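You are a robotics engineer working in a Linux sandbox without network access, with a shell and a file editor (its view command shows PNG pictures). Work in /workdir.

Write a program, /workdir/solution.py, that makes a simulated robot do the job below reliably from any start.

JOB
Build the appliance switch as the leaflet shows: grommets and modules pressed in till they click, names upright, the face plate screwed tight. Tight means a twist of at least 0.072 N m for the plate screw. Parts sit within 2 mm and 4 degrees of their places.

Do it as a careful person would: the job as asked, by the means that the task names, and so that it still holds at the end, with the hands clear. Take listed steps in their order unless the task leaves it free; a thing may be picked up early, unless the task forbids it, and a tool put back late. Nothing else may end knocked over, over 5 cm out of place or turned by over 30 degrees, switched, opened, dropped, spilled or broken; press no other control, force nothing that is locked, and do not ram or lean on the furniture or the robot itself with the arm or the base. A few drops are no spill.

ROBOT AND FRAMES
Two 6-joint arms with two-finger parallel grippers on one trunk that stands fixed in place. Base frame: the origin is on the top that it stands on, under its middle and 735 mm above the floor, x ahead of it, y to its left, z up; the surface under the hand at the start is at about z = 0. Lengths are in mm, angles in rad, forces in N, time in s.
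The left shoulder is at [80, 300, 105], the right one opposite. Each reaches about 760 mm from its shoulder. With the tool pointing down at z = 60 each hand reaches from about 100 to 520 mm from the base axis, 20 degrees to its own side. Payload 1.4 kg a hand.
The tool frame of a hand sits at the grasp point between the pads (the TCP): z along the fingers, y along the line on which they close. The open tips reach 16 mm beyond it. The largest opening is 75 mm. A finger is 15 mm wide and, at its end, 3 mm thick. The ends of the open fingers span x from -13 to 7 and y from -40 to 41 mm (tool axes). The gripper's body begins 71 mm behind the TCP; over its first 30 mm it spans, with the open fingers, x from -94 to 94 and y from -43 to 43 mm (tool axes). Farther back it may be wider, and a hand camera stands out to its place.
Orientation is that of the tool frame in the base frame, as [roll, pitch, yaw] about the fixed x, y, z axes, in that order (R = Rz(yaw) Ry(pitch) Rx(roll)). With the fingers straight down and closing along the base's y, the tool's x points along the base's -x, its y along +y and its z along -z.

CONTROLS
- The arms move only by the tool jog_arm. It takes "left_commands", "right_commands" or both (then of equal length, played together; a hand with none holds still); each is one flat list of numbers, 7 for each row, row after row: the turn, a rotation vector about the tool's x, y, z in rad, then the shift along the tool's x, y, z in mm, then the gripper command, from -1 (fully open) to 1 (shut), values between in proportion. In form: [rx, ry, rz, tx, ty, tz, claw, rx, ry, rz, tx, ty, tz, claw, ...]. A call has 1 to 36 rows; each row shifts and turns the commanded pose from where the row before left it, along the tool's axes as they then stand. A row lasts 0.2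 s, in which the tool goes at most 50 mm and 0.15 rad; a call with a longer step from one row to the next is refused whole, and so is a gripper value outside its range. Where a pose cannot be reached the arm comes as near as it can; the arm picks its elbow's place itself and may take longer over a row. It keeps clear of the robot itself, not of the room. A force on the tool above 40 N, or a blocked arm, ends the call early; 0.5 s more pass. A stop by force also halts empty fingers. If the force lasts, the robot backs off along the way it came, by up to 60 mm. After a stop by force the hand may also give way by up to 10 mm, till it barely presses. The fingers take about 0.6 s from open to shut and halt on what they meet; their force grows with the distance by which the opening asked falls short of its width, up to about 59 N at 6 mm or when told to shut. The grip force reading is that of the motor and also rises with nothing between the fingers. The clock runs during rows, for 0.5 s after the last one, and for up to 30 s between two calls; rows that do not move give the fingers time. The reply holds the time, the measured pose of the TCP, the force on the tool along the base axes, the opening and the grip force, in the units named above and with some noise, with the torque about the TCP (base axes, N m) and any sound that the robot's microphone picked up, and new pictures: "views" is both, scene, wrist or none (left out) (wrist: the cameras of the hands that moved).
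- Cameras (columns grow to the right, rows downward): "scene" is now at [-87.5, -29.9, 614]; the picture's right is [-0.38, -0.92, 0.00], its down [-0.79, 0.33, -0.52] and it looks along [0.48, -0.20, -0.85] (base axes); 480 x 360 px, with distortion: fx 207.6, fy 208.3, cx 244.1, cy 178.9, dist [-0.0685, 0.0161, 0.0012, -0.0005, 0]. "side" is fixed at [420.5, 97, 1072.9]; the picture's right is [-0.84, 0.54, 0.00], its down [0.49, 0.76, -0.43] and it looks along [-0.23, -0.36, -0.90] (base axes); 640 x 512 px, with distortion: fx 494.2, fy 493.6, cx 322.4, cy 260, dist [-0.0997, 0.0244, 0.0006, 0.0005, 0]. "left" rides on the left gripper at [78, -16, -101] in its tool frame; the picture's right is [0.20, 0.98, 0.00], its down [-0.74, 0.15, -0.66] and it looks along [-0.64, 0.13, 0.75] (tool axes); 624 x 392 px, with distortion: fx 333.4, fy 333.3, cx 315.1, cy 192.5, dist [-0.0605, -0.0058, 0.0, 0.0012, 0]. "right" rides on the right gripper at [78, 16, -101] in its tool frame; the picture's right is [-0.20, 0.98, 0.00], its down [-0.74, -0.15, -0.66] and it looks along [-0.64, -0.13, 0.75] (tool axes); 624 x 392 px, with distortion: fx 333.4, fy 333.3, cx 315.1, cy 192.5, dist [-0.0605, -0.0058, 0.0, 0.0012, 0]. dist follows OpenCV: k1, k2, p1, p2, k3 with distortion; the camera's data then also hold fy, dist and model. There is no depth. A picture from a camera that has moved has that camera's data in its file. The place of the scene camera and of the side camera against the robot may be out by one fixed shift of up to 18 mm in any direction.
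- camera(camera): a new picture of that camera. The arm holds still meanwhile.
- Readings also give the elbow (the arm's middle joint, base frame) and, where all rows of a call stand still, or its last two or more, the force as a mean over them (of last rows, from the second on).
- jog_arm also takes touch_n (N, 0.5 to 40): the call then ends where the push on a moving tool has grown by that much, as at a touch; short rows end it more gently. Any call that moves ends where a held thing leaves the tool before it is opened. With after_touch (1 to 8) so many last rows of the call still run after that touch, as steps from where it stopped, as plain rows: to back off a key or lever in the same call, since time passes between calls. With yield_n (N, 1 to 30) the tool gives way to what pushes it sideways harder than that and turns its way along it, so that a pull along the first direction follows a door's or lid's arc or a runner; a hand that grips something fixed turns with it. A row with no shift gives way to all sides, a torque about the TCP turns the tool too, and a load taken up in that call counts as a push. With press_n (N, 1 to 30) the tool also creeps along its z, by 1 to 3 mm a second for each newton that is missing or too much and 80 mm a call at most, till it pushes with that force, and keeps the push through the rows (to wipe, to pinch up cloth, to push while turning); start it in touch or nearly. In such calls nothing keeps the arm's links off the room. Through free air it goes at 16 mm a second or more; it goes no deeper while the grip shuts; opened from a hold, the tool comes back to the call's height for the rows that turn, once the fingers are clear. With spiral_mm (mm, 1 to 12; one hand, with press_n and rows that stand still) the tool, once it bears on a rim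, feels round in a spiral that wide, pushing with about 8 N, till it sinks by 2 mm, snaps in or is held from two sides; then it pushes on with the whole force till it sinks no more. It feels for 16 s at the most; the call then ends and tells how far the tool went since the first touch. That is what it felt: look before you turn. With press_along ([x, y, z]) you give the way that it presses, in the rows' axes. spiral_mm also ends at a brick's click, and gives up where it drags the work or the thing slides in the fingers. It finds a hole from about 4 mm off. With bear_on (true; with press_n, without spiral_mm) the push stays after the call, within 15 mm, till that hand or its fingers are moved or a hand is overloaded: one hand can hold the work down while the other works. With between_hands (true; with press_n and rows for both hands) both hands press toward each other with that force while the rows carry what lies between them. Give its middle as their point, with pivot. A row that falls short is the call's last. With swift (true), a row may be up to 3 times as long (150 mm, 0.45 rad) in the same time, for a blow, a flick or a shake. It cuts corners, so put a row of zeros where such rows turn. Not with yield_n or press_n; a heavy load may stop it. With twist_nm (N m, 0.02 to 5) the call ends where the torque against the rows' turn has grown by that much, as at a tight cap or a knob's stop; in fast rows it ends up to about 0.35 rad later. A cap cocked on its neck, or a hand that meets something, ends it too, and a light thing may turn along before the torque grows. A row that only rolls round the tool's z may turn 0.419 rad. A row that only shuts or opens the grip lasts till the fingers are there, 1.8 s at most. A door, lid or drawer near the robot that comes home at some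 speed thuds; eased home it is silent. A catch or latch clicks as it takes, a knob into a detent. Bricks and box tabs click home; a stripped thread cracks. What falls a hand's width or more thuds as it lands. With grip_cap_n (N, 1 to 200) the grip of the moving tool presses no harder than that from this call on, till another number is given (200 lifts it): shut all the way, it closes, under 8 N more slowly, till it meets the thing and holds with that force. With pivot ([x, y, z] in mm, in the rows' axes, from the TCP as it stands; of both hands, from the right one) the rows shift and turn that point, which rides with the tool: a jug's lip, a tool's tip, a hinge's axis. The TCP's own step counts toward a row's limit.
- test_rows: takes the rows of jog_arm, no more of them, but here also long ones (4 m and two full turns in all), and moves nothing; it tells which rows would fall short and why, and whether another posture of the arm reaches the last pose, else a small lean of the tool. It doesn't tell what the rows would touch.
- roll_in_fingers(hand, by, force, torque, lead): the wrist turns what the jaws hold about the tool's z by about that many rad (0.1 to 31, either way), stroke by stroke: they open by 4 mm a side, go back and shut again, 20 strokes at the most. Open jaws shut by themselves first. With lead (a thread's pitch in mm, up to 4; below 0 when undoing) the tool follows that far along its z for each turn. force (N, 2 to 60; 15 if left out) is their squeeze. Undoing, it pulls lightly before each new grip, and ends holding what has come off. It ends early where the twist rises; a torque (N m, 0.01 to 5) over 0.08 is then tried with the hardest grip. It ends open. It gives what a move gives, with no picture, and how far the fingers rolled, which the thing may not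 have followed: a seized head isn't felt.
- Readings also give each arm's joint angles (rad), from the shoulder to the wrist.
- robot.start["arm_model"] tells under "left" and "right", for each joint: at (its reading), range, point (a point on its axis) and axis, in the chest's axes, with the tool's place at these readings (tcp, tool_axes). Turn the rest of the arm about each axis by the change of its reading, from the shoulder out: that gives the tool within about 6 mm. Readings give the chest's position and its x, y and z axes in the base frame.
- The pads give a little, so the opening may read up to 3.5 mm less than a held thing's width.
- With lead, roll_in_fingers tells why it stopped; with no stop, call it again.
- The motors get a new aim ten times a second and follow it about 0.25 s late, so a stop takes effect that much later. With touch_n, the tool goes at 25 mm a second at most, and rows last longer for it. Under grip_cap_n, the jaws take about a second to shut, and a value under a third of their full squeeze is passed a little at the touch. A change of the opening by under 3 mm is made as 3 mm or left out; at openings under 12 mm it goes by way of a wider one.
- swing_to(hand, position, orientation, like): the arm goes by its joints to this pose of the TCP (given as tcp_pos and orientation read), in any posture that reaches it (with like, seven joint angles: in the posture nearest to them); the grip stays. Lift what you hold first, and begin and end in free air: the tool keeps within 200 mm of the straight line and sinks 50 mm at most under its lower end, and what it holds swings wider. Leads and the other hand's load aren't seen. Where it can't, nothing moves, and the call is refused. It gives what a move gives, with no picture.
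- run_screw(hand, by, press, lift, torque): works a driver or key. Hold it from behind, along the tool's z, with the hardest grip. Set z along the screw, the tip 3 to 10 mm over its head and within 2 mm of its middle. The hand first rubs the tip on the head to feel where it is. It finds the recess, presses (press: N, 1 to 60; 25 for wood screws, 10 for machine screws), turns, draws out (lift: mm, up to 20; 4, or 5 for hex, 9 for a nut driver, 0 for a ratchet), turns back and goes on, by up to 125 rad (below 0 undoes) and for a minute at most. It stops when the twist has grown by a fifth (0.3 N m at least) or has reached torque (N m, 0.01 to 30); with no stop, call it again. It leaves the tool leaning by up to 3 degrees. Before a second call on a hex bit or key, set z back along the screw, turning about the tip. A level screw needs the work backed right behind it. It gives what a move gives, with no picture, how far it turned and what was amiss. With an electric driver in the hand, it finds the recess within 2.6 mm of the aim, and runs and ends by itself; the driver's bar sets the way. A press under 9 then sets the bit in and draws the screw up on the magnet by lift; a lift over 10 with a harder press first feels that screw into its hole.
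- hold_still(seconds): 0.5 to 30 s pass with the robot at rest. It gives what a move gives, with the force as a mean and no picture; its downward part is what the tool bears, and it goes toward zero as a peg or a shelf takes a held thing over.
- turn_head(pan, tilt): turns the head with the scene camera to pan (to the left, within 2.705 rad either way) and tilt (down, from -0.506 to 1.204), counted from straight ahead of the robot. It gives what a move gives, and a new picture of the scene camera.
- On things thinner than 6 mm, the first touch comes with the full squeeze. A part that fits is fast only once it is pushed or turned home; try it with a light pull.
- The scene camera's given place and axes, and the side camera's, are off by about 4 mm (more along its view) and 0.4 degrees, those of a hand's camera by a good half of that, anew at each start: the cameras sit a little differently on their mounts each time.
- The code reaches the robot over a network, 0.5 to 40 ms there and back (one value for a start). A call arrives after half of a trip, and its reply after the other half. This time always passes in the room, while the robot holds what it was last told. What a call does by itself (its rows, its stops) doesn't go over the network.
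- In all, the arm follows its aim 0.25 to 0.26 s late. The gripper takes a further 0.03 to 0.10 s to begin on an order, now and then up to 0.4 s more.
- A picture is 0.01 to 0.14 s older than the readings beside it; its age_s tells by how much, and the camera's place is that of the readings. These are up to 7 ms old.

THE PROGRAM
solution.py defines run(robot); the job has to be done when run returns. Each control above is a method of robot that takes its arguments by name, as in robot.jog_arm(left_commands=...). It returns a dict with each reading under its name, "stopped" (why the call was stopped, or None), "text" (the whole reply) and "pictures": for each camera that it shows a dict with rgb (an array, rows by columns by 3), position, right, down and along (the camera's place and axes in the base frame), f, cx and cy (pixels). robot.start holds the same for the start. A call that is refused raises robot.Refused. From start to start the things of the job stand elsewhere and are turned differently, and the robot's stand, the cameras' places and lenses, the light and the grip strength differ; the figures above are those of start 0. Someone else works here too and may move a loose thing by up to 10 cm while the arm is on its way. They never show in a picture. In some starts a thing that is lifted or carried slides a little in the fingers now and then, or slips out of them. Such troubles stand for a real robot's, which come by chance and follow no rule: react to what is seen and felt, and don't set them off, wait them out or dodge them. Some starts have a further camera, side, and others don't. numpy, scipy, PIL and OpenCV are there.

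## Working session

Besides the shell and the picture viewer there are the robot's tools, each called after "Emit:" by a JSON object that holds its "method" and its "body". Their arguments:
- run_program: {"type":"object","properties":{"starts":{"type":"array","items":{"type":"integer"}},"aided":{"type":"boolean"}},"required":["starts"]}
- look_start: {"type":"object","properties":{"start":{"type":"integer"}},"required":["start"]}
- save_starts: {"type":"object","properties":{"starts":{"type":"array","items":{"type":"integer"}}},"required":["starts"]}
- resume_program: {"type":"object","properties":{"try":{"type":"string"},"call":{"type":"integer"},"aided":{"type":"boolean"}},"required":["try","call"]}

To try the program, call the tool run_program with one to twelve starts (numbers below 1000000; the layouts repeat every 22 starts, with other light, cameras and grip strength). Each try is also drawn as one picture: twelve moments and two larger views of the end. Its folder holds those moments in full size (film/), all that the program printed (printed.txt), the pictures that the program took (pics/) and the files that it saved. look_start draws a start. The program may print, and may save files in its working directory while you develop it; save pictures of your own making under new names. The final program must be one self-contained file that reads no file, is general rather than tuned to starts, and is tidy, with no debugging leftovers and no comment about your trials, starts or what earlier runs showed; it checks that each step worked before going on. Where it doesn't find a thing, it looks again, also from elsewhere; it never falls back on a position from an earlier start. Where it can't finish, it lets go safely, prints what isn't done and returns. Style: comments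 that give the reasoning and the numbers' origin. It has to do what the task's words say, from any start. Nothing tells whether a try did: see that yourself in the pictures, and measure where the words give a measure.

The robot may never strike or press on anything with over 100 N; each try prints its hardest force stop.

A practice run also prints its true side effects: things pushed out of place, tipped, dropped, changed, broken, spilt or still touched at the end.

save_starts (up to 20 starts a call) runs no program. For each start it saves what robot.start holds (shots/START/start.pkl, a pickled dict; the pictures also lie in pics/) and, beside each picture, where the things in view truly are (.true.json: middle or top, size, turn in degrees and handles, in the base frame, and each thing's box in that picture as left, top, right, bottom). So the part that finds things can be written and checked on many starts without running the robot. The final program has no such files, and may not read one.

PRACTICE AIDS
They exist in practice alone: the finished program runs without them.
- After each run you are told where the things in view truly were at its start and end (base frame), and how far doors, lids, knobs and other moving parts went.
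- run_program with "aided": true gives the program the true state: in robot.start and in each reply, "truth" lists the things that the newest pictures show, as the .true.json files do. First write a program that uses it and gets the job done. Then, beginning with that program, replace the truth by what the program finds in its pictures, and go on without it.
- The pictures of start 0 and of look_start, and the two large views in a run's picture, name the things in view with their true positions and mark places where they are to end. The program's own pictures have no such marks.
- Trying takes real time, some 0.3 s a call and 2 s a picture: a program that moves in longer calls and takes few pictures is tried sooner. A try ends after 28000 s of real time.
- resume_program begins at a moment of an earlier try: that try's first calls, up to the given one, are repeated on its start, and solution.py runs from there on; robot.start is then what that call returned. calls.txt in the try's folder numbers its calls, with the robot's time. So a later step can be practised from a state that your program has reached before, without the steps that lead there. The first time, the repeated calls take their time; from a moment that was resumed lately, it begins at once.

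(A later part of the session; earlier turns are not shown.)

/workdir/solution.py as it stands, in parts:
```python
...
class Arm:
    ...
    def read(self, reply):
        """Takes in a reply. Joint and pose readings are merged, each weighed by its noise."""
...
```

```bash
cd /workdir && cat src/b_arm.py
```

```text
# ---------------------------------------------------------------------------------------------
# The arm
# ---------------------------------------------------------------------------------------------

JOINTS = [0, 1, 3, 4, 5, 6]                                 # the third of the seven never moves
STIFFNESS = np.array([80, 80, 80, 10, 10, 10]) * 1e3        # N mm/rad: force read over lag read
FRICTION = np.array([5, 10, 11, 11, 7, 6]) * 1e-3           # rad by which a moving joint trails
MOST_SAG = 0.014                                            # rad; more than that is no sag but a touch


def eased(rows):
    """Shares of a way, slow at both ends and nowhere faster than in so many even rows."""
    rows = int(np.ceil(rows * np.pi / 2)) + 1
    return (1 - np.cos(np.arange(1, rows + 1) * np.pi / rows)) / 2


class Chain:
    """The arm's kinematics, from robot.start["arm_model"]."""

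    def __init__(self, start, side):
        model, chest = start["arm_model"][side], np.array(start["chest position"])
        self.rest = np.array(model["at"])[JOINTS]
        self.limits = np.array(model["range"])[JOINTS]
        self.points = np.array(model["point"])[JOINTS] + chest
        axes = np.array(model["axis"])[JOINTS]
        self.axes = axes / np.linalg.norm(axes, axis=1, keepdims=True)
        self.tool = pose(model["tcp"] + chest,
                         Rotation.from_matrix(np.transpose(model["tool_axes"])).as_matrix())

    def forward(self, q):
        """The tool's pose and its Jacobian."""
        R, t, axes, points = np.eye(3), np.zeros(3), [], []
        for axis, point, angle in zip(self.axes, self.points, q - self.rest):
            axes.append(R @ axis)
            points.append(R @ point + t)
            R = R @ turn(axis * angle)
            t = points[-1] - R @ point
        T = pose(t, R) @ self.tool
        return T, np.vstack([np.cross(axes, T[:3, 3] - points).T, np.transpose(axes)])

    def solve(self, goal, q):
        """The joint angles near q that give this pose, or None."""
        for _ in range(40):
            T, J = self.forward(q)
            step = np.linalg.lstsq(J, gap(goal, T), rcond=None)[0]
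            if abs(step).max() < 1e-5:
                return q
            q = q + step * min(1, 0.3 / abs(step).max())
        return None


class Arm:
    """Moves the hand to true poses in spite of joint offsets, sag and friction.

    A joint comes to rest short of its aim by sag + friction in the way it last went. The sag is
    tracked from move to move and both are added to the aim. Since rows are steps from the last
    commanded pose, that pose is kept here as well.
    """

    def __init__(self, robot, side):
        self.robot, self.side = robot, side
        self.chain = Chain(robot.start, side)
        self.axis = self.chain.points[0, :2]        # where the arm's first joint stands
        self.offsets = np.zeros(6)                  # true joint angle minus reading
        self.sag = np.zeros(6)
        self.short = 1.3                            # mm by which land() stops above its aim
        self.ring = 290                             # how far from its axis the hand swings freely
        self.claw = -1.0
        self.heard = ""
        self.read(robot.start)
        self.aim = self.q.copy()

    def read(self, reply):
        """Takes in a reply. Joint and pose readings are merged, each weighed by its noise."""
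        self.reply = reply
        q = np.array(reply[self.side + "_joint angles"])[JOINTS]
        told = pose(reply[self.side + "_tcp_pos"],
                    Rotation.from_euler("xyz", reply[self.side + "_orientation"]).as_matrix())
        T, J = self.chain.forward(q)
        weight = 1 / np.array([0.15] * 3 + [1.5e-3] * 3)
        rows = np.vstack([J * weight[:, None], np.eye(6) / 0.7e-3])
        self.q = q + np.linalg.lstsq(rows, np.r_[gap(told, T) * weight, np.zeros(6)], rcond=None)[0]
        self.opening = reply[self.side + "_opening"]
        self.heard += str(reply.get("heard", ""))

    @property
    def tool(self):
        return self.chain.forward(self.q + self.offsets)[0]

    def joints_for(self, goal, near=None, margin=0.02):
        """The readings at which the hand truly has this pose, or None if it is out of reach."""
        if near is None:
            # The posture at the start, swung toward the goal and rolled to its yaw.
            bearing = np.arctan2(*(goal[:2, 3] - self.axis)[::-1])
            near = np.r_[bearing, self.chain.rest[1:5], wrap(bearing - yaw_of(goal) + np.pi)]
        q = self.chain.solve(goal, near + self.offsets)
        if q is None:
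            return None
        q = q - self.offsets
        low, high = self.chain.limits.T
        return q if ((q > low + margin) & (q < high - margin)).all() else None

    def outline(self, T, opening):
        """Points on the hand at T, and on the wrist's motor: 168 mm behind the TCP that sticks out
        from the roll axis by 100 mm, always away from the arm's foot."""
        hub = apply(T, (-44, 0, -168))
        side = np.r_[heading(np.arctan2(*(hub[:2] - self.axis)[::-1]) + np.pi / 2), 0]
        axes = np.array([np.cross(T[:3, 2], side), side, T[:3, 2]])
        motor = np.array(list(itertools.product(range(0, 106, 15), (-34, -12, 12, 34), (-34, 34))))
        return np.vstack([apply(T, hand_points(opening)), hub + motor @ axes])

    def leaned(self, goal):
        """The pose with the tips swung outward as far as the wrist's range makes necessary."""
        out = goal[:2, 3] - self.axis
        hinge = np.array([out[1], -out[0], 0]) / np.linalg.norm(out)
        for lean in np.arange(0, 0.9, 0.03):
            T = pose(goal[:3, 3], turn(lean * hinge) @ goal[:3, :3])
            if self.joints_for(T, margin=0.035) is not None:
                return T
        raise Failed("a pose is out of reach")

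    def rows(self, aims):
        """The rows through these joint aims, as jog_arm takes them; a still row is exactly zero."""
        poses = [self.chain.forward(aim)[0] for aim in [self.aim, *aims]]
        steps = [to_step(inverse(a) @ b).round(7) for a, b in zip(poses, poses[1:])]
        return {self.side + "_commands": [float(value) for step in steps
                                          for value in (*step[3:], *step[:3], self.claw)]}

    def send(self, aims, **options):
        """Plays a list of joint aims, one to a row."""
        for first in range(0, len(aims), 36):
            some = aims[first:first + 36]
            self.read(self.robot.jog_arm(**self.rows(some), **options))
            self.check()
            self.aim = some[-1]

    def check(self):
        """After a call that ended early, the commanded pose is the measured one."""
        if self.reply["stopped"] or any("out of reach" in key for key in self.reply):
            self.aim = self.q.copy()
            raise Failed(self.reply["stopped"] or "a pose was out of reach")

    def anchor(self, q=None):
        """Makes the commanded pose known again, as it shifts a little whenever the hand bears on
        something. swing_to is the one control that sets it outright."""
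        self.aim = (self.q if q is None else q) + self.sag
        T = self.chain.forward(self.aim)[0]
        self.read(self.robot.swing_to(
            hand=self.side, position=T[:3, 3].tolist(),
            orientation=Rotation.from_matrix(T[:3, :3]).as_euler("xyz").tolist(),
            like=self.reply[self.side + "_joint angles"]))
        self.check()

    def path(self, start, goal, pace, q):
        """Joint angles along a straight line, eased at both ends, at most pace mm to a row."""
        step = gap(goal, start)
        rows = max(np.linalg.norm(step[:3]) / pace, np.linalg.norm(step[3:]) / min(0.13, pace / 200))
        path = []
        for share in eased(rows):
            q = self.joints_for(pose(start[:3, 3] + share * step[:3],
                                     turn(share * step[3:]) @ start[:3, :3]), q)
            if q is None:
                raise Failed("a pose on the way is out of reach")
            path.append(q)
        return path

    def move(self, *goals, pace=40, learn=True, **options):
        """Goes through these poses along straight lines."""
        start, path = self.tool, [self.q]
        for goal in goals:
            path += self.path(start, goal, pace, path[-1])
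            start = goal
        self.follow(path, learn, **options)

    def swing(self, start, end):
        """Joint angles straight from one posture to another, eased at both ends."""
        poses = [self.chain.forward(q)[0] for q in np.linspace(start, end, 11)]
        steps = np.array([to_step(inverse(a) @ b) for a, b in zip(poses, poses[1:])])
        rows = 10 * max(np.linalg.norm(steps[:, :3], axis=1).max() / 40,
                        np.linalg.norm(steps[:, 3:], axis=1).max() / 0.13)
        return [start + share * (end - start) for share in eased(rows)]

    def way_out(self, T, height):
        """The poses that lead from T up to a height and in to where the arm can swing freely."""
        way = [T]
        if T[2, 3] < height - 3:
            way.append(self.leaned(at_height(T, height)))
        if self.reach(T) > self.ring + 1:
            way.append(self.leaned(self.drawn_in(way[-1], self.ring)))
        return way

    def reach(self, T):
        return np.linalg.norm(T[:2, 3] - self.axis)

    def drawn_in(self, T, reach):
        return moved(T, *((T[:2, 3] - self.axis) * min(0, reach / self.reach(T) - 1)))

    def route(self, goal, height=105):
        """The way to a pose over the top of what is on the table, the TCP at this height or more."""
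        start, goal, path = self.tool, self.leaned(goal), [self.q]
        out, back = self.way_out(start, height), self.way_out(goal, height)[::-1]
        for a, b in zip(out, out[1:]):
            path += self.path(a, b, 40, path[-1])
        path += self.swing(path[-1], self.joints_for(back[0]))
        for a, b in zip(back, back[1:]):
            path += self.path(a, b, 40, path[-1])
        return path

    def travel(self, goal, height=105):
        self.follow(self.route(goal, height))

    def keeps_off_itself(self, goal):
        """Asks the robot whether it can go there. It only ever minds poses near the arm's foot."""
        if self.reach(goal) > 200:
            return True
        path = self.route(self.drawn_in(goal, self.reach(goal) - 4))
        aims = [path[k] + self.sag for k in np.linspace(0, len(path) - 1, 12).astype(int)]
        return "fall short" not in self.robot.test_rows(**self.rows(aims))["text"]

    def follow(self, path, learn=True, **options):
        """Plays a path of joint angles. In touch with things, learn is to be off."""
        lag, aims, ways = self.aim - self.q - self.sag, [], np.zeros(6)
        for before, q in zip(path, path[1:]):
            # A joint that turns about first has to be led through its friction; one that hardly
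            # moves keeps its lag, as breaking it loose would only scatter it.
            share = np.clip(abs(q - before) / 0.004, 0, 1)
            lag = lag + share * (np.sign(q - before) * FRICTION * 0.8 - lag)
            ways = ways + share * (np.sign(q - before) - ways)
            aims.append(q + self.sag + np.clip(lag, -1.5 * FRICTION, 1.5 * FRICTION))
        self.send(aims, **options)
        if learn:
            self.learn(0.3 * abs(ways) * (self.aim - self.q - self.sag - ways * FRICTION))

    def learn(self, change):
        self.sag = np.clip(self.sag + change, -MOST_SAG, MOST_SAG)

    def shake(self, q, used=True):
        """Brings the joints in use to q by a dying shake, which frees them from their friction."""
        aim = np.where(used, q + self.sag, self.aim)
        swing = FRICTION * [1, 1, -1, 1, 1, 1] * used       # the elbow against shoulder and wrist
        way = self.swing(self.aim, aim) if abs(aim - self.aim).max() > 0.04 else []
        self.send(way + [aim + swing * size * (-1) ** k for k, size in enumerate(np.linspace(2.8, 0.9, 10))]
                  + [aim])
        self.learn(0.6 * (self.aim - self.q - self.sag) * used)

    def jacobian(self, point):
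        """For a point that rides with the tool."""
        T, J = self.chain.forward(self.q + self.offsets)
        J[:3] += np.cross(J[3:].T, T[:3, :3] @ point).T
        return J

    def settle(self, goal, point=(0, 0, 0), within=0.45, above=8.0, afresh=True):
        """Stops above a goal pose, on the arc on which sink() then brings a point of the tool to
        within so many mm of where the goal has it."""
        allowed = np.array([within, within, 2.5, 0.015, 0.015, 0.008])
        target = self.joints_for(goal, self.q)
        if target is None:
            raise Failed("a pose is out of reach")
        target[1] += above / self.jacobian(point)[2, 1]
        if afresh:
            self.shake(target)
        for _ in range(7):
            # What is left of an error once the shoulder has brought the point down, and the height.
            J = self.jacobian(point)
            J = (J - np.outer(J[:, 1] * [1, 1, 0, 1, 1, 1], J[2]) / J[2, 1]) / allowed[:, None]
            error = J @ (target - self.q)
            if abs(error).max() < 1:
                return
            # Each joint that is shaken comes to rest some 1.5 mrad off: use those that leave least.
            options = []
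            for used in map(np.array, itertools.product((False, True), repeat=6)):
                if used.any():
                    change = np.zeros(6)
                    change[used] = np.linalg.lstsq(J[:, used], error, rcond=None)[0]
                    left = np.sum((error - J @ change) ** 2) + np.sum((1.2e-3 * J[:, used]) ** 2)
                    options.append((left + 0.01 * used.sum() + np.sum((change / 0.03) ** 2), change, used))
            _, change, used = min(options, key=lambda option: option[0])
            self.shake(self.q + change, used)

    def sink(self, depth, point=(0, 0, 0)):
        """Lowers the hand by the shoulder alone. The other joints stay stuck, so the line is kept."""
        change = -depth / self.jacobian(point)[2, 1]
        aim = self.aim.copy()
        aim[1] = self.q[1] + self.sag[1] + change + np.sign(change) * FRICTION[1]
        rows = 2 + int(abs(depth) / 3)
        self.send([self.aim + (aim - self.aim) * (k + 1) / rows for k in range(rows)])

    def level(self, height, within=0.8):
        """Brings the TCP to a height that it is near already, unless something is in the way."""
        sag = self.sag
        for _ in range(5):
            if abs(self.tool[2, 3] - height) < within:
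                return
            self.sink(self.tool[2, 3] - height)
            self.learn(np.eye(6)[1] * 0.7 * np.clip(height - self.tool[2, 3], -2, 2) / self.jacobian((0, 0, 0))[2, 1])
        self.sag = sag

    def land(self, low, high):
        """Drops the TCP from 4 mm above to between two heights; says whether it got there.

        A creeping shoulder sticks and then slips by up to 3 mm. Given one quick step instead, and
        let off while it moves, it stops a little short, with a scatter of 0.6 mm. How far short is
        learnt. The tries aim high, so a miss is seldom a deep one.
        """
        shoulder, rest, goal = np.arange(6) == 1, self.q, 0.75 * high + 0.25 * low
        for _ in range(10):
            self.anchor(np.where(shoulder, self.q, rest))   # the other joints are not to wander
            change = (goal - self.short - self.tool[2, 3]) / self.jacobian((0, 0, 0))[2, 1]
            aim = np.where(shoulder, self.q + change, self.aim)
            self.send([aim + shoulder * 1.2 * FRICTION, aim])
            miss = self.tool[2, 3] - goal
            self.short = np.clip(self.short + 0.25 * np.clip(miss, -1, 1), 0.5, 2.3)
            if low < self.tool[2, 3] < high:
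                return True
            self.sink(miss - 4)
        return False

    def lag_for(self, force, point=(0, 0, 0)):
        """How far the aims must lie beyond the joints for this force at a point of the tool."""
        return self.jacobian(point)[:3].T @ force / STIFFNESS

    def ramp(self, aim, rows):
        self.send([self.aim + (aim - self.aim) * (k + 1) / rows for k in range(rows)])

    def ask(self, opening):
        """Sets the opening in mm for the rows to come; 0 is the hardest grip."""
        self.claw = float(np.clip(1 - opening / 37.5, -1, 1))

    def grip(self, opening):
        self.ask(opening)
        self.send([self.aim])
```

```bash
cd /workdir && ls runs/060_start141 runs/060_start146 && cat runs/060_start141/printed.txt | head -40; grep -n -i -E "leaning|fallen|confirm" runs/060_start141/notes.txt | head -80; cat dev9.py
```

```text
runs/060_start141:
calls.txt
film.png
log.pkl
notes.txt
printed.txt
solution.py
states.pkl

runs/060_start146:
calls.txt
film.png
log.pkl
notes.txt
printed.txt
solution.py
states.pkl
top yoke: test drop
bottom yoke: test drop
bottom yoke: the fingers shut to 0.0 mm, which is no yoke
bottom yoke: the fingers shut to 50.6 mm, which is no yoke
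bottom yoke: the fingers shut to 50.6 mm, which is no yoke
bottom yoke: the fingers shut to 50.6 mm, which is no yoke
given up bottom yoke
face plate: test drop
face plate: test drop
Traceback (most recent call last):
  File "solution.py", line 1930, in run
    try: _run(Rec(robot))
         ~~~~^^^^^^^^^^^^
  File "solution.py", line 1886, in run
    jobs[0][1]()
    ~~~~~~~~~~^^
  File "solution.py", line 1374, in fit_part
    self.persist(step, advance)
    ~~~~~~~~~~~~^^^^^^^^^^^^^^^
  File "solution.py", line 2047, in persist2
    try: persist(s,step,adv,5)
         ~~~~~~~^^^^^^^^^^^^^^
  File "solution.py", line 1999, in persist
    pickle.dump(STATES,open('states.pkl','wb')); note('==',title,'call',s.arm.robot.n+RESUME.get('call',0)); tries_cap=(3,) if RESUME else a; _persist(s,step,adv,*tries_cap,**k)
                                                                                                                                              ~~~~~~~~^^^^^^^^^^^^^^^^^^^^^^^^^^^
  File "solution.py", line 1346, in persist
    if advance():
       ~~~~~~~^^
  File "solution.py", line 1365, in advance
    self.insert()
    ~~~~~~~~~~~^^
  File "solution.py", line 1941, in g
    try: r=f(s,*a,**k)
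           ~^^^^^^^^^^
  File "solution.py", line 1740, in insert
    entry = self.line_up()
  File "solution.py", line 1941, in g
    try: r=f(s,*a,**k)
           ~^^^^^^^^^^
  File "solution.py", line 1673, in line_up
10:[32 v13 71s]   confirm yoke 1.00/0.9 [ 1.  -1.   0.8 16.2  7.9  1.3] 
12:[34 v14 72s]   confirm yoke 0.99/0.9 [-0.8  0.6  0.1 15.9  4.5  4.4] 
13:[40 v15 78s]   confirm yoke 0.96/0.9 [-0.1 -0.   0.2 15.8  4.1  0. ] 
20:[48 v17 91s]   leaning (0.96, 1.0, [347.0, -267.0, 45.0], 20)
21:[48 v17 91s]   find_fallen last [ 350. -283.   97.] -> (array([ 347., -267.,   45.]), -178, 20) [([187.0, -91.0, 22.0], -85.0, 0), ([345.0, -274.0, 49.0], -89.0, 20)]
23:[50 v18 116s]   confirm yoke 0.99/0.8 [ 1.   0.9 -0.5  3.8 -6.3  6.1] 
25:[52 v19 117s]   confirm yoke 0.95/0.8 [-0.6  1.  -0.  -0.1  1.1  2.1] 
26:[55 v20 120s]   confirm yoke 0.95/0.9 [-0.  -0.2  0.5 -1.3  0.2  0.4] 
46:[78 v27 147s]   confirm yoke 0.99/0.9 [ 0.3 -0.3  1.1 17.4  7.9  6.1] 
48:[80 v28 148s]   confirm yoke 0.98/0.9 [-0.3 -0.  -0.3 19.4  9.6 -1.4] 
49:[83 v29 151s]   confirm yoke 0.94/0.9 [ 0.8 -0.9  0.1 19.  11.1 -4.4] 
56:[91 v31 163s]   leaning (0.93, 0.96, [323.0, -267.0, 44.0], 20)
57:[91 v31 163s]   find_fallen last [ 328. -281.   97.] -> (array([ 323., -267.,   44.]), -179, 20) [([320.0, -274.0, 48.0], -90.0, 20), ([387.0, -295.0, 52.0], -90.0, 0)]
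59:[93 v32 190s]   confirm yoke 0.98/0.8 [ 1.4  0.2 -0.  -1.7 -8.2  1.9] 
61:[95 v33 193s]   confirm yoke 0.99/0.8 [-0.1  1.3 -0.2  2.3 -0.4  4.4] 
62:[102 v34 203s]   confirm yoke 0.97/0.9 [-0.7  2.9 -1.8 -0.3  9.9  1.1] 
63:[108 v35 211s]   confirm yoke 0.95/0.8 [ 1.1  2.7 -1.1 -0.1 10.1  0.1] 
64:[114 v36 220s]   confirm yoke 0.92/0.8 [-0.1  0.1 -0.1  0.8 -4.2 -0.4] 
67:[121 v37 230s]   leaning (0.95, 0.85, [315.0, -267.0, 45.0], 20)
68:[121 v37 230s]   find_fallen last [ 328. -281.   97.] -> (array([ 315., -267.,   45.]), -179, 20) [([313.0, -275.0, 48.0], -90.0, 20), ([388.0, -295.0, 52.0], -90.0, 0)]
70:[123 v38 255s]   confirm yoke 0.96/0.8 [ 1.1 -0.8 -0.9 -2.6 -9.2 -7.3] 
72:[125 v39 256s]   confirm yoke 0.97/0.8 [-0.   0.2 -0.2 -0.3  2.   1.2] 
73:[127 v40 257s]   confirm yoke 0.94/0.9 [-0.   0.2  0.   2.2 -2.2 -0.3] 
76:[134 v41 271s]   leaning (0.95, 0.84, [314.0, -267.0, 46.0], 20)
77:[134 v41 271s]   find_fallen last [ 328. -281.   97.] -> (array([ 314., -267.,   46.]), -179, 20) [([313.0, -275.0, 48.0], -90.0, 20), ([388.0, -295.0, 52.0], -90.0, 0)]
79:[136 v42 295s]   confirm yoke 0.94/0.8 [ -0.3   2.4  -0.3  -3.9 -15.5 -11. ] 
81:[138 v43 296s]   confirm yoke 0.97/0.8 [-0.6  0.4 -0.2 -2.6  3.3  1.3] 
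82:[140 v44 298s]   confirm yoke 0.97/0.9 [-0.1  0.3 -0.2  0.8 -0.5  2.4] 
85:[147 v45 312s]   leaning (0.95, 0.84, [315.0, -267.0, 46.0], 20)
86:[147 v45 312s]   find_fallen last [ 328. -281.   97.] -> (array([ 315., -267.,   46.]), -179, 20) [([313.0, -275.0, 48.0], -90.0, 20), ([388.0, -295.0, 52.0], -90.0, 0)]
88:[149 v46 334s]   confirm yoke 0.95/0.8 [  2.   -0.4  -1.8  -7.1 -12.3 -11. ] 
90:[151 v47 335s]   confirm yoke 0.97/0.8 [-0.2  1.   0.1 -0.8  2.3  5.9] 
91:[154 v48 337s]   confirm yoke 0.94/0.9 [-0.   0.2 -0.2  0.2  1.1  0.4] 
96:[162 v49 351s]   confirm face plate 0.91/0.6 [ 1.6  0.6  1.5 14.1 -1.1 -0.5] 
98:[164 v50 352s]   confirm face plate 0.92/0.6 [-0.6  0.2 -0.2 12.6 -0.5 -0.5] 
99:[167 v51 355s]   confirm face plate 0.94/0.6 [ 0.1  0.3 -0.1 13.3  0.3  1.6] 
106:[175 v53 367s]   leaning (0.99, 0.8, [331.0, -133.0, 20.0], 1)
107:[175 v53 367s]   find_fallen last [ 337. -205.   87.] -> (array([ 331., -133.,   20.]), -169, 1) [([331.0, -139.0, 23.0], -80.0, 2)]
109:[177 v54 388s]   confirm face plate 0.96/0.7 [ 2.4  0.9  0.4  2.8 -7.9  2.6] 
111:[179 v55 390s]   confirm face plate 0.96/0.6 [ -0.7   0.7  -0.1 -11.1  -0.2  -2.5] 
112:[182 v56 392s]   confirm face plate 0.92/0.7 [ -0.4  -0.1  -0.  -13.7  -0.1   1.4] 
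119:[191 v58 408s]   leaning (0.98, 0.79, [344.0, -277.0, 66.0], 5)
120:[191 v58 408s]   find_fallen last [ 349. -288.   91.] -> (array([ 344., -277.,   66.]), -179, 5) [([342.0, -282.0, 70.0], -90.0, 5)]
122:[193 v59 429s]   confirm face plate 0.95/0.6 [ 1.5  2.2  0.1  2.7 -4.   9.8] 
124:[195 v60 430s]   confirm face plate 0.95/0.6 [-0.   0.  -0.2 -0.3 -1.3 -1.5] 
125:[198 v61 433s]   confirm face plate 0.96/0.7 [-0.  -0.1  0.2  1.6  0.2 -0.7] 

# ---- test drops of flat parts, in motion
_fl=fit_leaning
def fit_leaning(view,shape,near,work):
    r=_fl(view,shape,near,work); VIEWS[-1].update(fallen=(shape is PLATE,near),work=work)
    note('  leaning',None if r is None else (round(float(r.match),2),round(float(r.shown),2),r.pose[:3,3].round().tolist(),round(np.degrees(tilt_of(r.pose))))); return r
RNG=[]
_co=Builder.carry_over
def carry_over(s,T):
    if not RNG: RNG.append(np.random.default_rng(int(abs(s.arm.offsets[1])*1e6)))
    st,arm=s.step,s.arm; st.drops=getattr(st,'drops',0)
    if st.drops<DROPS.get(st.title,0):
        st.drops+=1
        over = at_height(s.eye.box @ T, st.entry + 14) @ inverse(s.held)
        if st.drops>1: arm.travel(moved(st.home @ inverse(s.held), z=60))
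        path=arm.route(over, 85 + max(st.kind.tips, 8) + TIPS)
        P=np.array([arm.chain.forward(q)[0][:2,3] for q in path]); d=np.r_[0,np.cumsum(np.linalg.norm(np.diff(P,axis=0),axis=1))]
        f=RNG[0].uniform(*SHARE); k=int(np.searchsorted(d,f*d[-1]))
        aims=[q+arm.sag for q in path[1:k+3]][:36]; cmd=arm.rows(aims)['right_commands']
        for j in range(min(k+1,len(aims)-1),len(aims)): cmd[7*j+6]=1-(st.kind.width+14)/37.5
        arm.read(arm.robot.jog_arm(right_commands=cmd)); arm.aim=aims[-1]; arm.opening=0
        note('  DROP',round(f,2),s.part()[:3,3].round())
        raise Failed('test drop')
    if st.kind is PLATES and QUICK: note('RECOVERED'); s.put_back(); raise KeyboardInterrupt
    _co(s,T)
Builder.carry_over=carry_over
DROPS={'top yoke':1,'bottom yoke':1,'face plate':2}; QUICK=1; SHARE=(0.3,0.85)
if QUICK:
    RIGHT_VIEWS=()
    _ls=leaflet_steps
    def leaflet_steps(): return [s for s in _ls() if s.kind in FLAT]
    def persist2(s,step,adv,*a):
        try: persist(s,step,adv,5)
        except Failed as e: note('GIVEN UP',str(e)); print('given up',step.title); s.get_clear()
    Builder.persist=persist2
    Builder.screw_tight=lambda s:None
    _run2=run
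    def run(robot):
        try: _run2(robot)
        except KeyboardInterrupt: print('quick end')
```

```bash
cd /workdir && cat src/a_geometry.py | head -60; cat src/e_eye.py; cat dev.py dev2.py
```

```text
"""Builds the appliance switch with the right arm, guided by that arm's hand camera."""
import itertools
from functools import lru_cache, partial

import cv2
import numpy as np
from scipy import ndimage, optimize
from scipy.spatial.transform import Rotation


class Failed(Exception):
    """A step that did not work; the message says what was seen or felt."""


# ---------------------------------------------------------------------------------------------
# Poses: 4 x 4 matrices, in mm and rad
# ---------------------------------------------------------------------------------------------

def turn(vector):
    return cv2.Rodrigues(np.asarray(vector, float))[0]


def pose(position=(0, 0, 0), rotation=None):
    T = np.eye(4)
    T[:3, 3] = position
    if rotation is not None:
        T[:3, :3] = rotation
    return T


def flat(x=0, y=0, z=0, yaw=0):
    return pose((x, y, z), turn([0, 0, yaw]))


def inverse(T):
    return pose(-T[:3, :3].T @ T[:3, 3], T[:3, :3].T)


def apply(T, points):
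    return np.asarray(points, float) @ T[:3, :3].T + T[:3, 3]


def from_step(step):
    """The pose for six numbers: a shift and a rotation vector."""
    return pose(step[:3], turn(step[3:]))


def to_step(T):
    return np.r_[T[:3, 3], Rotation.from_matrix(T[:3, :3]).as_rotvec()]


def gap(goal, now):
    """The shift and the turn, in base axes, that lead from one pose to another."""
    return np.r_[goal[:3, 3] - now[:3, 3], to_step(goal @ inverse(now))[3:]]


def moved(T, x=0, y=0, z=0):
    return pose((x, y, z)) @ T




# ---------------------------------------------------------------------------------------------
# The hand camera, and the calibration of camera and joints against the box
# ---------------------------------------------------------------------------------------------

# The camera's place on the tool, and its right, down and forward axes, from the robot's data.
MOUNT = pose((78, 16, -101), Rotation.from_matrix(np.transpose(
    [(-0.20, 0.98, 0.00), (-0.74, -0.15, -0.66), (-0.64, -0.13, 0.75)])).as_matrix())
CLEAR = 0.86        # the share of edge points that must fit to calibrate by; right fits have about 0.95


class Eye:
    """Takes pictures and knows where they truly were taken from.

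    The hand's true pose differs from the reading mainly by a fixed offset in each joint. These
    offsets, the camera's seat and the box's place are solved together from pictures of the
    fingers (which give the seat) and of the box (which stands level on the table).
    """

    def __init__(self, arm):
        self.arm, self.mount, self.box = arm, MOUNT, None
        self.sightings = []         # (joint readings or None, fitted pose in the camera, weights)

    def picture(self):
        reply = self.arm.robot.camera(camera=self.arm.side)
        self.arm.heard += str(reply.get("heard", ""))
        return reply["pictures"][self.arm.side]

    def look(self):
        view = View(self.picture(), self.arm.tool @ self.mount)
        view.q = self.arm.q
        for hull in hand_hulls(self.arm.opening):
            view.cover(apply(self.arm.tool, hull))
        return view

    def note(self, view, fit, q, floor):
        """Keeps a fit for the calibration; floor is what no fit can beat (play in the joints)."""
        covariance = np.linalg.inv(fit.known + 1e-6 * np.eye(6))
        seen = inverse(view.camera) @ fit.pose
        lever = np.array([to_step(inverse(seen) @ from_step(step) @ seen) for step in np.diag(floor)])
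        weights = np.linalg.cholesky(np.linalg.inv(covariance + lever.T @ lever)).T
        self.sightings.append((q, seen, weights))

    def calibrate(self):
        arm = self.arm
        self.note_fingers()
        arm.ask(0)                                  # shut fingers hide least
        self.seek_box()
        # From three sides and at several heights and leans, so that every joint takes new angles.
        # The places that show most of the box come first, while the least is known.
        for place in 2 * ((-100, -60, 200, 0.2, 0.2), (-140, 30, 145, -0.3), (-40, -40, 140, -1.5),
                          (40, 0, 125, -1.6), (0, 40, 140, 1.5), (-70, 60, 125, 1.2), (0, -20, 110, -1.57)):
            arm.travel(self.box @ hand_at(*place))
            self.sight_box(self.look())
            if sum(q is not None for q, _, _ in self.sightings) == 8:
                return
        raise Failed("the box does not show well enough to calibrate by")

    def sight_box(self, view):
        """Fits the box, whose many parallel edges are easily confused: it tries out how the hand
        may be turned against its reading until nearly every edge fits."""
        turns = itertools.product((0, -0.04, 0.04), (0, -0.04, 0.04), (0, -0.04, 0.04, -0.08, 0.08))
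        wrist, fits = self.arm.tool @ pose((-44, 0, -168)), []
        for turned in sorted(turns, key=np.linalg.norm):
            guess = wrist @ pose(rotation=turn(turned)) @ inverse(wrist) @ self.box
            fits.append(Fit(view, BOX, guess, [8] * 3 + [0.05] * 3, (12, 8, 6, 4, 3, 2)))
            if fits[-1].match > 0.95:
                break
        fit = max(fits, key=lambda fit: fit.match)
        if fit.match < CLEAR:
            fit = find_box(view, self.box)
        if fit:
            if apart(fit.pose, self.box) > 35:      # it has been moved: the earlier pictures are void
                self.box, self.sightings = None, [seen for seen in self.sightings if seen[0] is None]
            self.note_box(view, fit)

    def seek_box(self):
        """Looks for the box from one place after another, first straight ahead of the arm."""
        for bearing, reach in itertools.product((0, -0.4, 0.4, -0.8, 0.8), (270, 190)):
            self.arm.travel(hand_at(*(self.arm.axis + reach * heading(bearing)), 150, bearing), 130)
            view = self.look()
            fit = find_box(view, flat(*(self.arm.axis + (reach + 10) * heading(bearing))))
            if fit:
                return self.note_box(view, fit)
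        raise Failed("the box is not to be found")

    def find_box_again(self, shape):
        """For a box that has been moved, with all that is in it by now."""
        for place in ((-110, 0, 150, 0), (-40, -60, 150, -1.4), (-40, 60, 150, 1.4)):
            self.arm.travel(self.arm.drawn_in(self.box @ hand_at(*place), self.arm.ring), 130)
            view = self.look()
            fit = max((Fit(view, shape, T, [5] * 3 + [0.02] * 3, (10, 8, 6, 4, 3, 2)) for T in
                       [self.box] + box_places(view, shape, self.box)), key=lambda fit: fit.match)
            if fit.match > 0.68 and fit.shown > 0.3:
                self.box = flat(*fit.pose[:2, 3], 0, yaw_of(fit.pose))
                return
        raise Failed("the box is not to be found")

    def note_fingers(self):
        """Takes the camera's seat from the open fingers, before another background if need be."""
        arm = self.arm
        for bearing in (-0.9, -0.5, 0.3, None):
            view, edges = View(self.picture(), self.mount), finger_edges(arm.opening, self.mount[:3, 3])
            fit = max((Fit(view, edges, pose(shift), [3] * 3 + [0.005] * 3)
                       for shift in itertools.product((-4, 0, 4), repeat=3)), key=lambda fit: fit.match)
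            if fit.match > CLEAR:
                self.note(view, Fit(view, edges, fit.pose, [3] * 3 + [0.005] * 3), None, [0.1] * 3 + [1e-3] * 3)
                return self.solve()
            if bearing is not None:
                arm.travel(hand_at(*(arm.axis + 220 * heading(bearing)), 150, bearing), 130)
        raise Failed("the fingers do not show well enough to calibrate by")

    def note_box(self, view, fit):
        self.box = fit.pose if self.box is None else self.box
        self.note(view, fit, view.q, [0.4] * 3 + [2.5e-3] * 3)
        self.solve()

    def solve(self):
        box = np.eye(4) if self.box is None else self.box
        # Joints are out by up to some degrees, the wrist's most; the camera's seat by 3 mm and a
        # third of a degree. An offset of the first joint does no harm, as it turns all alike.
        spread = np.array([0.002, 0.02, 0.02, 0.04, 0.03, 0.05] + [3] * 3 + [0.006] * 3)

        def misses(x):
            mount, out = MOUNT @ from_step(x[6:12]), [x[:12] / spread]
            for q, seen, weights in self.sightings:
                thing = np.eye(4) if q is None else (
                    inverse(self.arm.chain.forward(q + x[:6])[0]) @ flat(x[12], x[13], 0, x[14]))
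                out.append(weights @ to_step(inverse(seen) @ inverse(mount) @ thing))
            return np.concatenate(out)

        x = np.r_[self.arm.offsets, to_step(inverse(MOUNT) @ self.mount), box[:2, 3], yaw_of(box)]
        x = optimize.least_squares(misses, x, x_scale=np.r_[spread, 5, 5, 0.02],
                                   loss="soft_l1", f_scale=2.0, max_nfev=15).x
        self.arm.offsets, self.mount = x[:6], MOUNT @ from_step(x[6:12])
        if self.box is not None:
            self.box = flat(x[12], x[13], 0, x[14])


def box_places(view, shape, box):
    """Where a box may be that has been pushed by up to 10 cm and turned a little."""
    return [T for _, T in search(view, shape, box, 110, np.arange(-0.6, 0.61, 0.04), 3, 3, 0)]


def find_box(view, around):
    """Finds the empty box with a camera that may still be tilted by some degrees from its reading."""
    camera, fits = view.camera, []
    for pitch, roll in itertools.product(np.radians([-4, 0, 4]), repeat=2):
        view.camera = pose(camera[:3, 3], turn([roll, pitch, 0]) @ camera[:3, :3])
        for _, T in search(view, BOX, around, 130, np.radians(np.arange(-45, 45, 3)), cell=4, least=0):
            # The box is nearly square; its top is the side with the red stripe.
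            T = max((T @ flat(yaw=k * np.pi / 2) for k in range(4)), key=lambda T: redness(view, T))
            fit = Fit(view, BOX, T, [20] * 3 + [0.1] * 3, (14, 10, 8, 6, 4, 3, 2))
            fit.pose = camera @ inverse(view.camera) @ fit.pose
            fits.append(fit)
    view.camera = camera
    fits = [fit for fit in fits if fit.match > CLEAR and fit.shown > 0.4 and redness(view, fit.pose) > 0.5]
    return max(fits, key=lambda fit: fit.match, default=None)


def redness(view, box):
    """The share of the stripe's places in view that are red."""
    points = np.array([(94, y, 20) for y in range(-96, 97, 4)], float)
    points = points[~BOX.hides(points, apply(inverse(box), view.camera[:3, 3]))]
    colours = view.colours(apply(box, points)) if len(points) else np.zeros((0, 3))
    red = colours[:, 0] - colours[:, 1] > 2 * abs(colours[:, 1] - colours[:, 2]) + 0.06
    return red.sum() / max(len(colours), 4)


# ---- development wrapper
import pickle,time,traceback,builtins,sys,os
np.set_printoptions(suppress=True,precision=2,linewidth=200)
LOG=[];VIEWS=[];MOVES=[]
class Rec:
    def __init__(s,r): s._r=r; s.start=r.start; s.Refused=r.Refused; s.n=0; s.npic={}
    def __getattr__(s,name):
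        f=getattr(s._r,name)
        def call(**kw):
            s.n+=1; rep=f(**kw)
            for k in rep.get('pictures',{}): s.npic[k]=s.npic.get(k,0)+1
            LOG.append((name,{k:v for k,v in kw.items() if 'commands' not in k},{k:v for k,v in rep.items() if k not in('pictures','text')})); return rep
        return call
_look=Eye.look
def look(s,*a,**k):
    v=_look(s,*a,**k); v.n=len(VIEWS)
    VIEWS.append(dict(side=s.arm.side,call=s.arm.robot.n,k=s.arm.robot.npic[s.arm.side],camera=v.camera,tool=s.arm.tool,q=s.arm.q,opening=s.arm.opening,box=s.box)); return v
Eye.look=look
_send=Arm.send
def send(s,aims,**k):
    q0=s.q; a0=s.aim
    try: _send(s,aims,**k)
    finally: MOVES.append((s.robot.n,q0,a0,s.aim,s.q,s.sag.copy(),len(aims)))
Arm.send=send
def s6(d): return (np.asarray(d)*[1,1,1,1e3,1e3,1e3]).round(1)
T0=time.time()
def note(*a):
    t=next((r['time'] for n,k,r in LOG[::-1] if 'time' in r),0)
    NOTES.write(f'[{len(LOG)} v{len(VIEWS)-1} {t:.0f}s] '+' '.join(f'{x:.2f}' if isinstance(x,float) else str(x) for x in a)+'\n'); NOTES.flush()
_run=run
def run(robot):
    global NOTES
    NOTES=open('notes.txt','w')
    try: _run(Rec(robot))
    except Exception: print(traceback.format_exc()[-1500:]); note(traceback.format_exc())
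    finally: pickle.dump(dict(log=LOG,views=VIEWS,moves=MOVES,real=(T0,time.time()),start={k:v for k,v in robot.start.items() if k!='pictures'}),open('log.pkl','wb'))

# ---- tracing
def things(name=''):
    t=next((r['truth'] for n,k,r in LOG[::-1] if r.get('truth')),[]); t=t['things'] if isinstance(t,dict) else t
    return [x for x in t if name in x['name']]
def trace(cls,name,fmt=None):
    f=getattr(cls,name)
    def g(s,*a,**k):
        try: r=f(s,*a,**k)
        except Failed as e:
            if not getattr(e,'told',0): note('  !!',name,str(e)[:150]); e.told=1
            raise
        if fmt:
            m=fmt(s,r,*a,**k)
            if m is not None: note(' ',name,*m)
        return r
    setattr(cls,name,g)
FITS=[]
_fi=Fit.__init__
def fi(s,view,shape,guess,*a,**k): _fi(s,view,shape,guess,*a,**k); s.guess=guess; FITS.append(s); del FITS[:-8]
Fit.__init__=fi
def fs(f): return (f'{f.match:.2f}/{f.shown:.1f}',s6(gap(f.pose,f.guess)))
def bestfit(n): return fs(max(FITS[-n:],key=lambda f:f.match))
trace(Table,'confirm',lambda s,r,t,v,rad:(t.kind.name,*bestfit(2),t.colours[-1] if t.colours else ''))
trace(Table,'survey',lambda s,r:[f'\n      {t.kind.name} {t.pose[:3,3].round()} {np.degrees(yaw_of(t.pose)):.0f} m{t.match:.2f} '+(f'{min(COLOURS,key=t.unlike)} {min(map(t.unlike,COLOURS)):.2f} n{len(t.colours)}' if t.colours else '') for t in s.things])
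trace(Eye,'calibrate',lambda s,r:('off',s.arm.offsets*1e3,'box',s6(to_step(s.box)),'mount',s6(to_step(inverse(MOUNT)@s.mount)),len(s.sightings)))
trace(Eye,'find_box_again',lambda s,r,*a:(s6(to_step(s.box)),))
trace(Builder,'plan_grasp',lambda s,r,t:(t.pose[:3,3].round(),'yaw %.0f'%np.degrees(wrap(yaw_of(t.pose@r)+np.pi)),'z',(r[:3,2]).round(2),'aside %.0f'%apply(r,(0,0,TIPS))[0],'open %.0f'%(37.5*(1-s.arm.claw)),'room %.1f'%clearance(s.arm.outline(t.pose@r,37.5*(1-s.arm.claw)),s.table.obstacles(t))))
trace(Builder,'shut_on',lambda s,r,t:(s.arm.opening,s.arm.reply['right_grip_force'],'held',s.held[:3,3].round(1),'off',(inverse(s.arm.tool)@t)[1,3]))
_fh=Builder.fit_held; HM=[]
def fit_held(s,view,slide,spread):
    r=_fh(s,view,slide,spread); HM.append(r[0])
    if spread[0]<.2: note('  held',f'{r[0]:.2f}',s6(to_step(inverse(s.held)@r[1])),s.arm.opening)
    return r
Builder.fit_held=fit_held
_sh=Builder.find_held
def find_held(s,view):
    h=s.held; HM.clear()
    try: _sh(s,view)
    except Failed as e: note('  !! find_held',str(e),np.round(sorted(HM)[-3:],2)); e.told=1; raise
    note('  find_held',f'{max(HM):.2f} n{len(HM)}',s6(to_step(inverse(h)@s.held)),s.arm.opening)
Builder.find_held=find_held
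_sb=Builder.see_box
def see_box(s,view,part):
    FITS.clear(); VIEWS[-1].update(part=part,step=s.step.title); b=s.eye.box
    try: r=_sb(s,view,part)
    except Failed as e: note('  !! see_box',str(e),[round(float(f.match),2) for f in FITS]); e.told=1; raise
    note('  see_box',[round(float(f.match),2) for f in FITS],s6(gap(r,b))); return r
Builder.see_box=see_box
trace(Builder,'feel_plate',lambda s,r:(s.step.error,))
trace(Builder,'line_up',lambda s,r,*a:(s6(gap(s.part(),r)),'shift',s.step.shift))
trace(Builder,'see_entry',lambda s,r,**k:(s6(gap(s.part(),r)),) if (s.part()-r)[2,3]<3 else None)
trace(Builder,'enter',lambda s,r,e,d:('on the rim',d) if r is None else None)
trace(Builder,'press',lambda s,r,S,f:(s6(gap(s.arm.tool,S)),s.arm.heard,'F',max(x[2]['right_ft_force'][2] for x in LOG[-4:] if 'right_ft_force' in x[2])))
trace(Builder,'sits',lambda s,r:(r,*(bestfit(5) if FITS and (s.step.kind in FLAT or not r) else ())))
trace(Arm,'send',lambda s,r,*a,**k:('heard',s.reply['heard']) if s.reply.get('heard','snap')!='snap' else ('stroke',s.opening,s.reply['right_grip_force'],'lag %.0f'%((s.aim-s.q-s.sag)[5]*1e3),s.tool[:3,3].round(1)) if 'twist_nm' in k else None)
for n in('pick','insert','pick_screw','turn_in','put_back'): trace(Builder,n,lambda s,r,*a:('done',))
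_persist=Builder.persist
STATES={}
def persist(s,step,adv,*a,**k):
    title=(('start ' if adv.args[0]<9 else 'tighten ') if isinstance(adv,partial) else '')+step.title
    if RESUME:
        if title==_title: GO[0]=1
        if GO[0]!=1: return
    def strip(t): return (t.kind.name,{k:v for k,v in t.__dict__.items() if k!='kind'})
    STATES[title]=pickle.dumps(dict(call=s.arm.robot.n+RESUME.get('call',0),arm={k:v for k,v in s.arm.__dict__.items() if k in('offsets','sag','claw','aim','ring')},eye={k:v for k,v in s.eye.__dict__.items() if k!='arm'},things=[strip(t) for t in s.table.things],turned=[x.turned for x in s.steps],slots=s.slots,layout=s.table.layout))
    pickle.dump(STATES,open('states.pkl','wb')); note('==',title,'call',s.arm.robot.n+RESUME.get('call',0)); tries_cap=(3,) if RESUME else a; _persist(s,step,adv,*tries_cap,**k)
    if RESUME and title==_last: GO[0]=2
Builder.persist=persist
RESUME={}; GO=[0]
if os.path.exists('/workdir/resume.txt'):
    _d,_title,_last=(open('/workdir/resume.txt').read().strip().split('|')+[''])[:3]
    _S=pickle.load(open(f'/workdir/runs/{_d}/states.pkl','rb'))
    RESUME=pickle.loads(_S[_title] if _title in _S else _S['setting the '+_title])
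    def prepare(s):
        s.arm.__dict__.update(RESUME['arm']); s.eye.__dict__.update(RESUME['eye']); s.slots=RESUME.get('slots',s.slots); s.table.layout=RESUME.get('layout',s.eye.box)
        for x,t in zip(s.steps,RESUME.get('turned',())): x.turned=t
        K={k.name:k for k in globals().values() if isinstance(k,Kind)}
        for k,d in RESUME['things']: t=Thing(K[k],np.eye(4)); t.__dict__.update(d); s.table.things.append(t)
    Builder.prepare=prepare
trace(Table,'find_fallen',lambda s,r,k,l,h:('last',l[:3,3].round(),'->',None if r is None else (r.pose[:3,3].round(),round(np.degrees(yaw_of(r.pose))),round(np.degrees(tilt_of(r.pose)))),[(x['centre'],x['yaw'],x['tilt']) for x in things(k.name)]))
trace(Builder,'rub',lambda s,r,e:(s6(gap(s.part(),e)),))
```

```bash
cd /workdir && rm -f resume.txt && cat src/*.py > solution.py && python3 -c "exec(open('solution.py').read())" && rm -rf src_061 && cp -r src src_061 && diff -r src_059 src | head -80; grep -n -E "open\(|pickle|truth" solution.py
```

```text
diff -r src_059/f_table.py src/f_table.py
253,265c253,260
<     def find_fallen(self, kind, last):
<         """Gives a flat part that has left the fingers at last, or None. It may lean on anything
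<         there, so all heights and tilts are tried."""
<         bearing = np.arctan2(*(last[:2, 3] - self.arm.axis)[::-1])
<         tilts = [tilt for tilt in itertools.product(np.arange(-3, 4) * 0.16, repeat=2) if np.hypot(*tilt) < 0.52]
<         for yaw in bearing + np.array([0, -0.8, 0.8]):
<             view, guesses = self.look_from(hand_at(*(last[:2, 3] - 30 * heading(yaw)), 160, yaw)), []
<             for tilt, height in itertools.product(tilts, range(4, 85, 10)):
<                 around = pose((*last[:2, 3], height), turn([*tilt, 0])) @ flat(yaw=yaw_of(last))
<                 guesses += search(view, kind.shape, around, 80, np.arange(-0.6, 0.61, 0.08), 4)
<             fits = [Fit(view, kind.shape, T, [6, 6, 8, 0.1, 0.1, 0.1], (10, 8, 6, 4, 3, 2), self.work())
<                     for _, T in sorted(guesses, key=lambda guess: -guess[0])[:30]]
<             fit = max((fit for fit in fits if fit.shown > 0.4), key=lambda fit: fit.match, default=None)
---
>     def find_fallen(self, kind, last, home):
>         """Gives a flat part that has left the fingers on its way from home to last, or None.
>         The hand stops late and the part slides off the box, so it may lie some way back."""
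>         back = moved(last, *gap(home, last)[:2] * 70 / max(apart(home, last), 70))
>         for T, aside in itertools.product((last, back), (0, -0.8, 0.8)):
>             yaw = np.arctan2(*(T[:2, 3] - self.arm.axis)[::-1]) + aside
>             view = self.look_from(hand_at(*(T[:2, 3] - 30 * heading(yaw)), 160, yaw))
>             fit = fit_leaning(view, kind.shape, T, self.work())
277a273,286
> 
> 
> def fit_leaning(view, shape, near, work):
>     """Fits a flat part that may lean on anything, by trying all heights and tilts up to 50 degrees."""
>     guesses = []
>     for *tilt, height in itertools.product(*[np.arange(-5, 6) * 0.16] * 2, range(4, 85, 10)):
>         around = pose((*near[:2, 3], height), turn([*tilt, 0])) @ flat(yaw=yaw_of(near))
>         if tilt_of(around) < 0.87 and apply(around, shape.points)[:, 2].min() > -10:
>             guesses += search(view, shape, around, 80, np.arange(-0.6, 0.61, 0.08), 4)
>     # The box's edges mimic a frame's, but mostly of one that would lie inside it.
>     guesses = [T for _, T in sorted(guesses, key=lambda guess: -guess[0])
>                if work.hides(apply(T, shape.points), view.camera[:3, 3]).mean() < 0.3]
>     fits = [Fit(view, shape, T, [6, 6, 8, 0.1, 0.1, 0.1], (10, 8, 6, 4, 3, 2), work) for T in guesses[:80]]
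>     return max((fit for fit in fits if fit.shown > 0.4), key=lambda fit: fit.match, default=None)
diff -r src_059/g_build.py src/g_build.py
247c247
<             step.astray = table.find_fallen(kind, step.last)
---
>             step.astray = table.find_fallen(kind, step.last, step.home)
265c265
<         arm.move(at_height(grasp, (grasp[2, 3] + over[2, 3]) / 2), moved(grasp, z=1), pace=15)
---
>         arm.move(arm.leaned(at_height(grasp, (grasp[2, 3] + over[2, 3]) / 2)), moved(grasp, z=1), pace=15)
```

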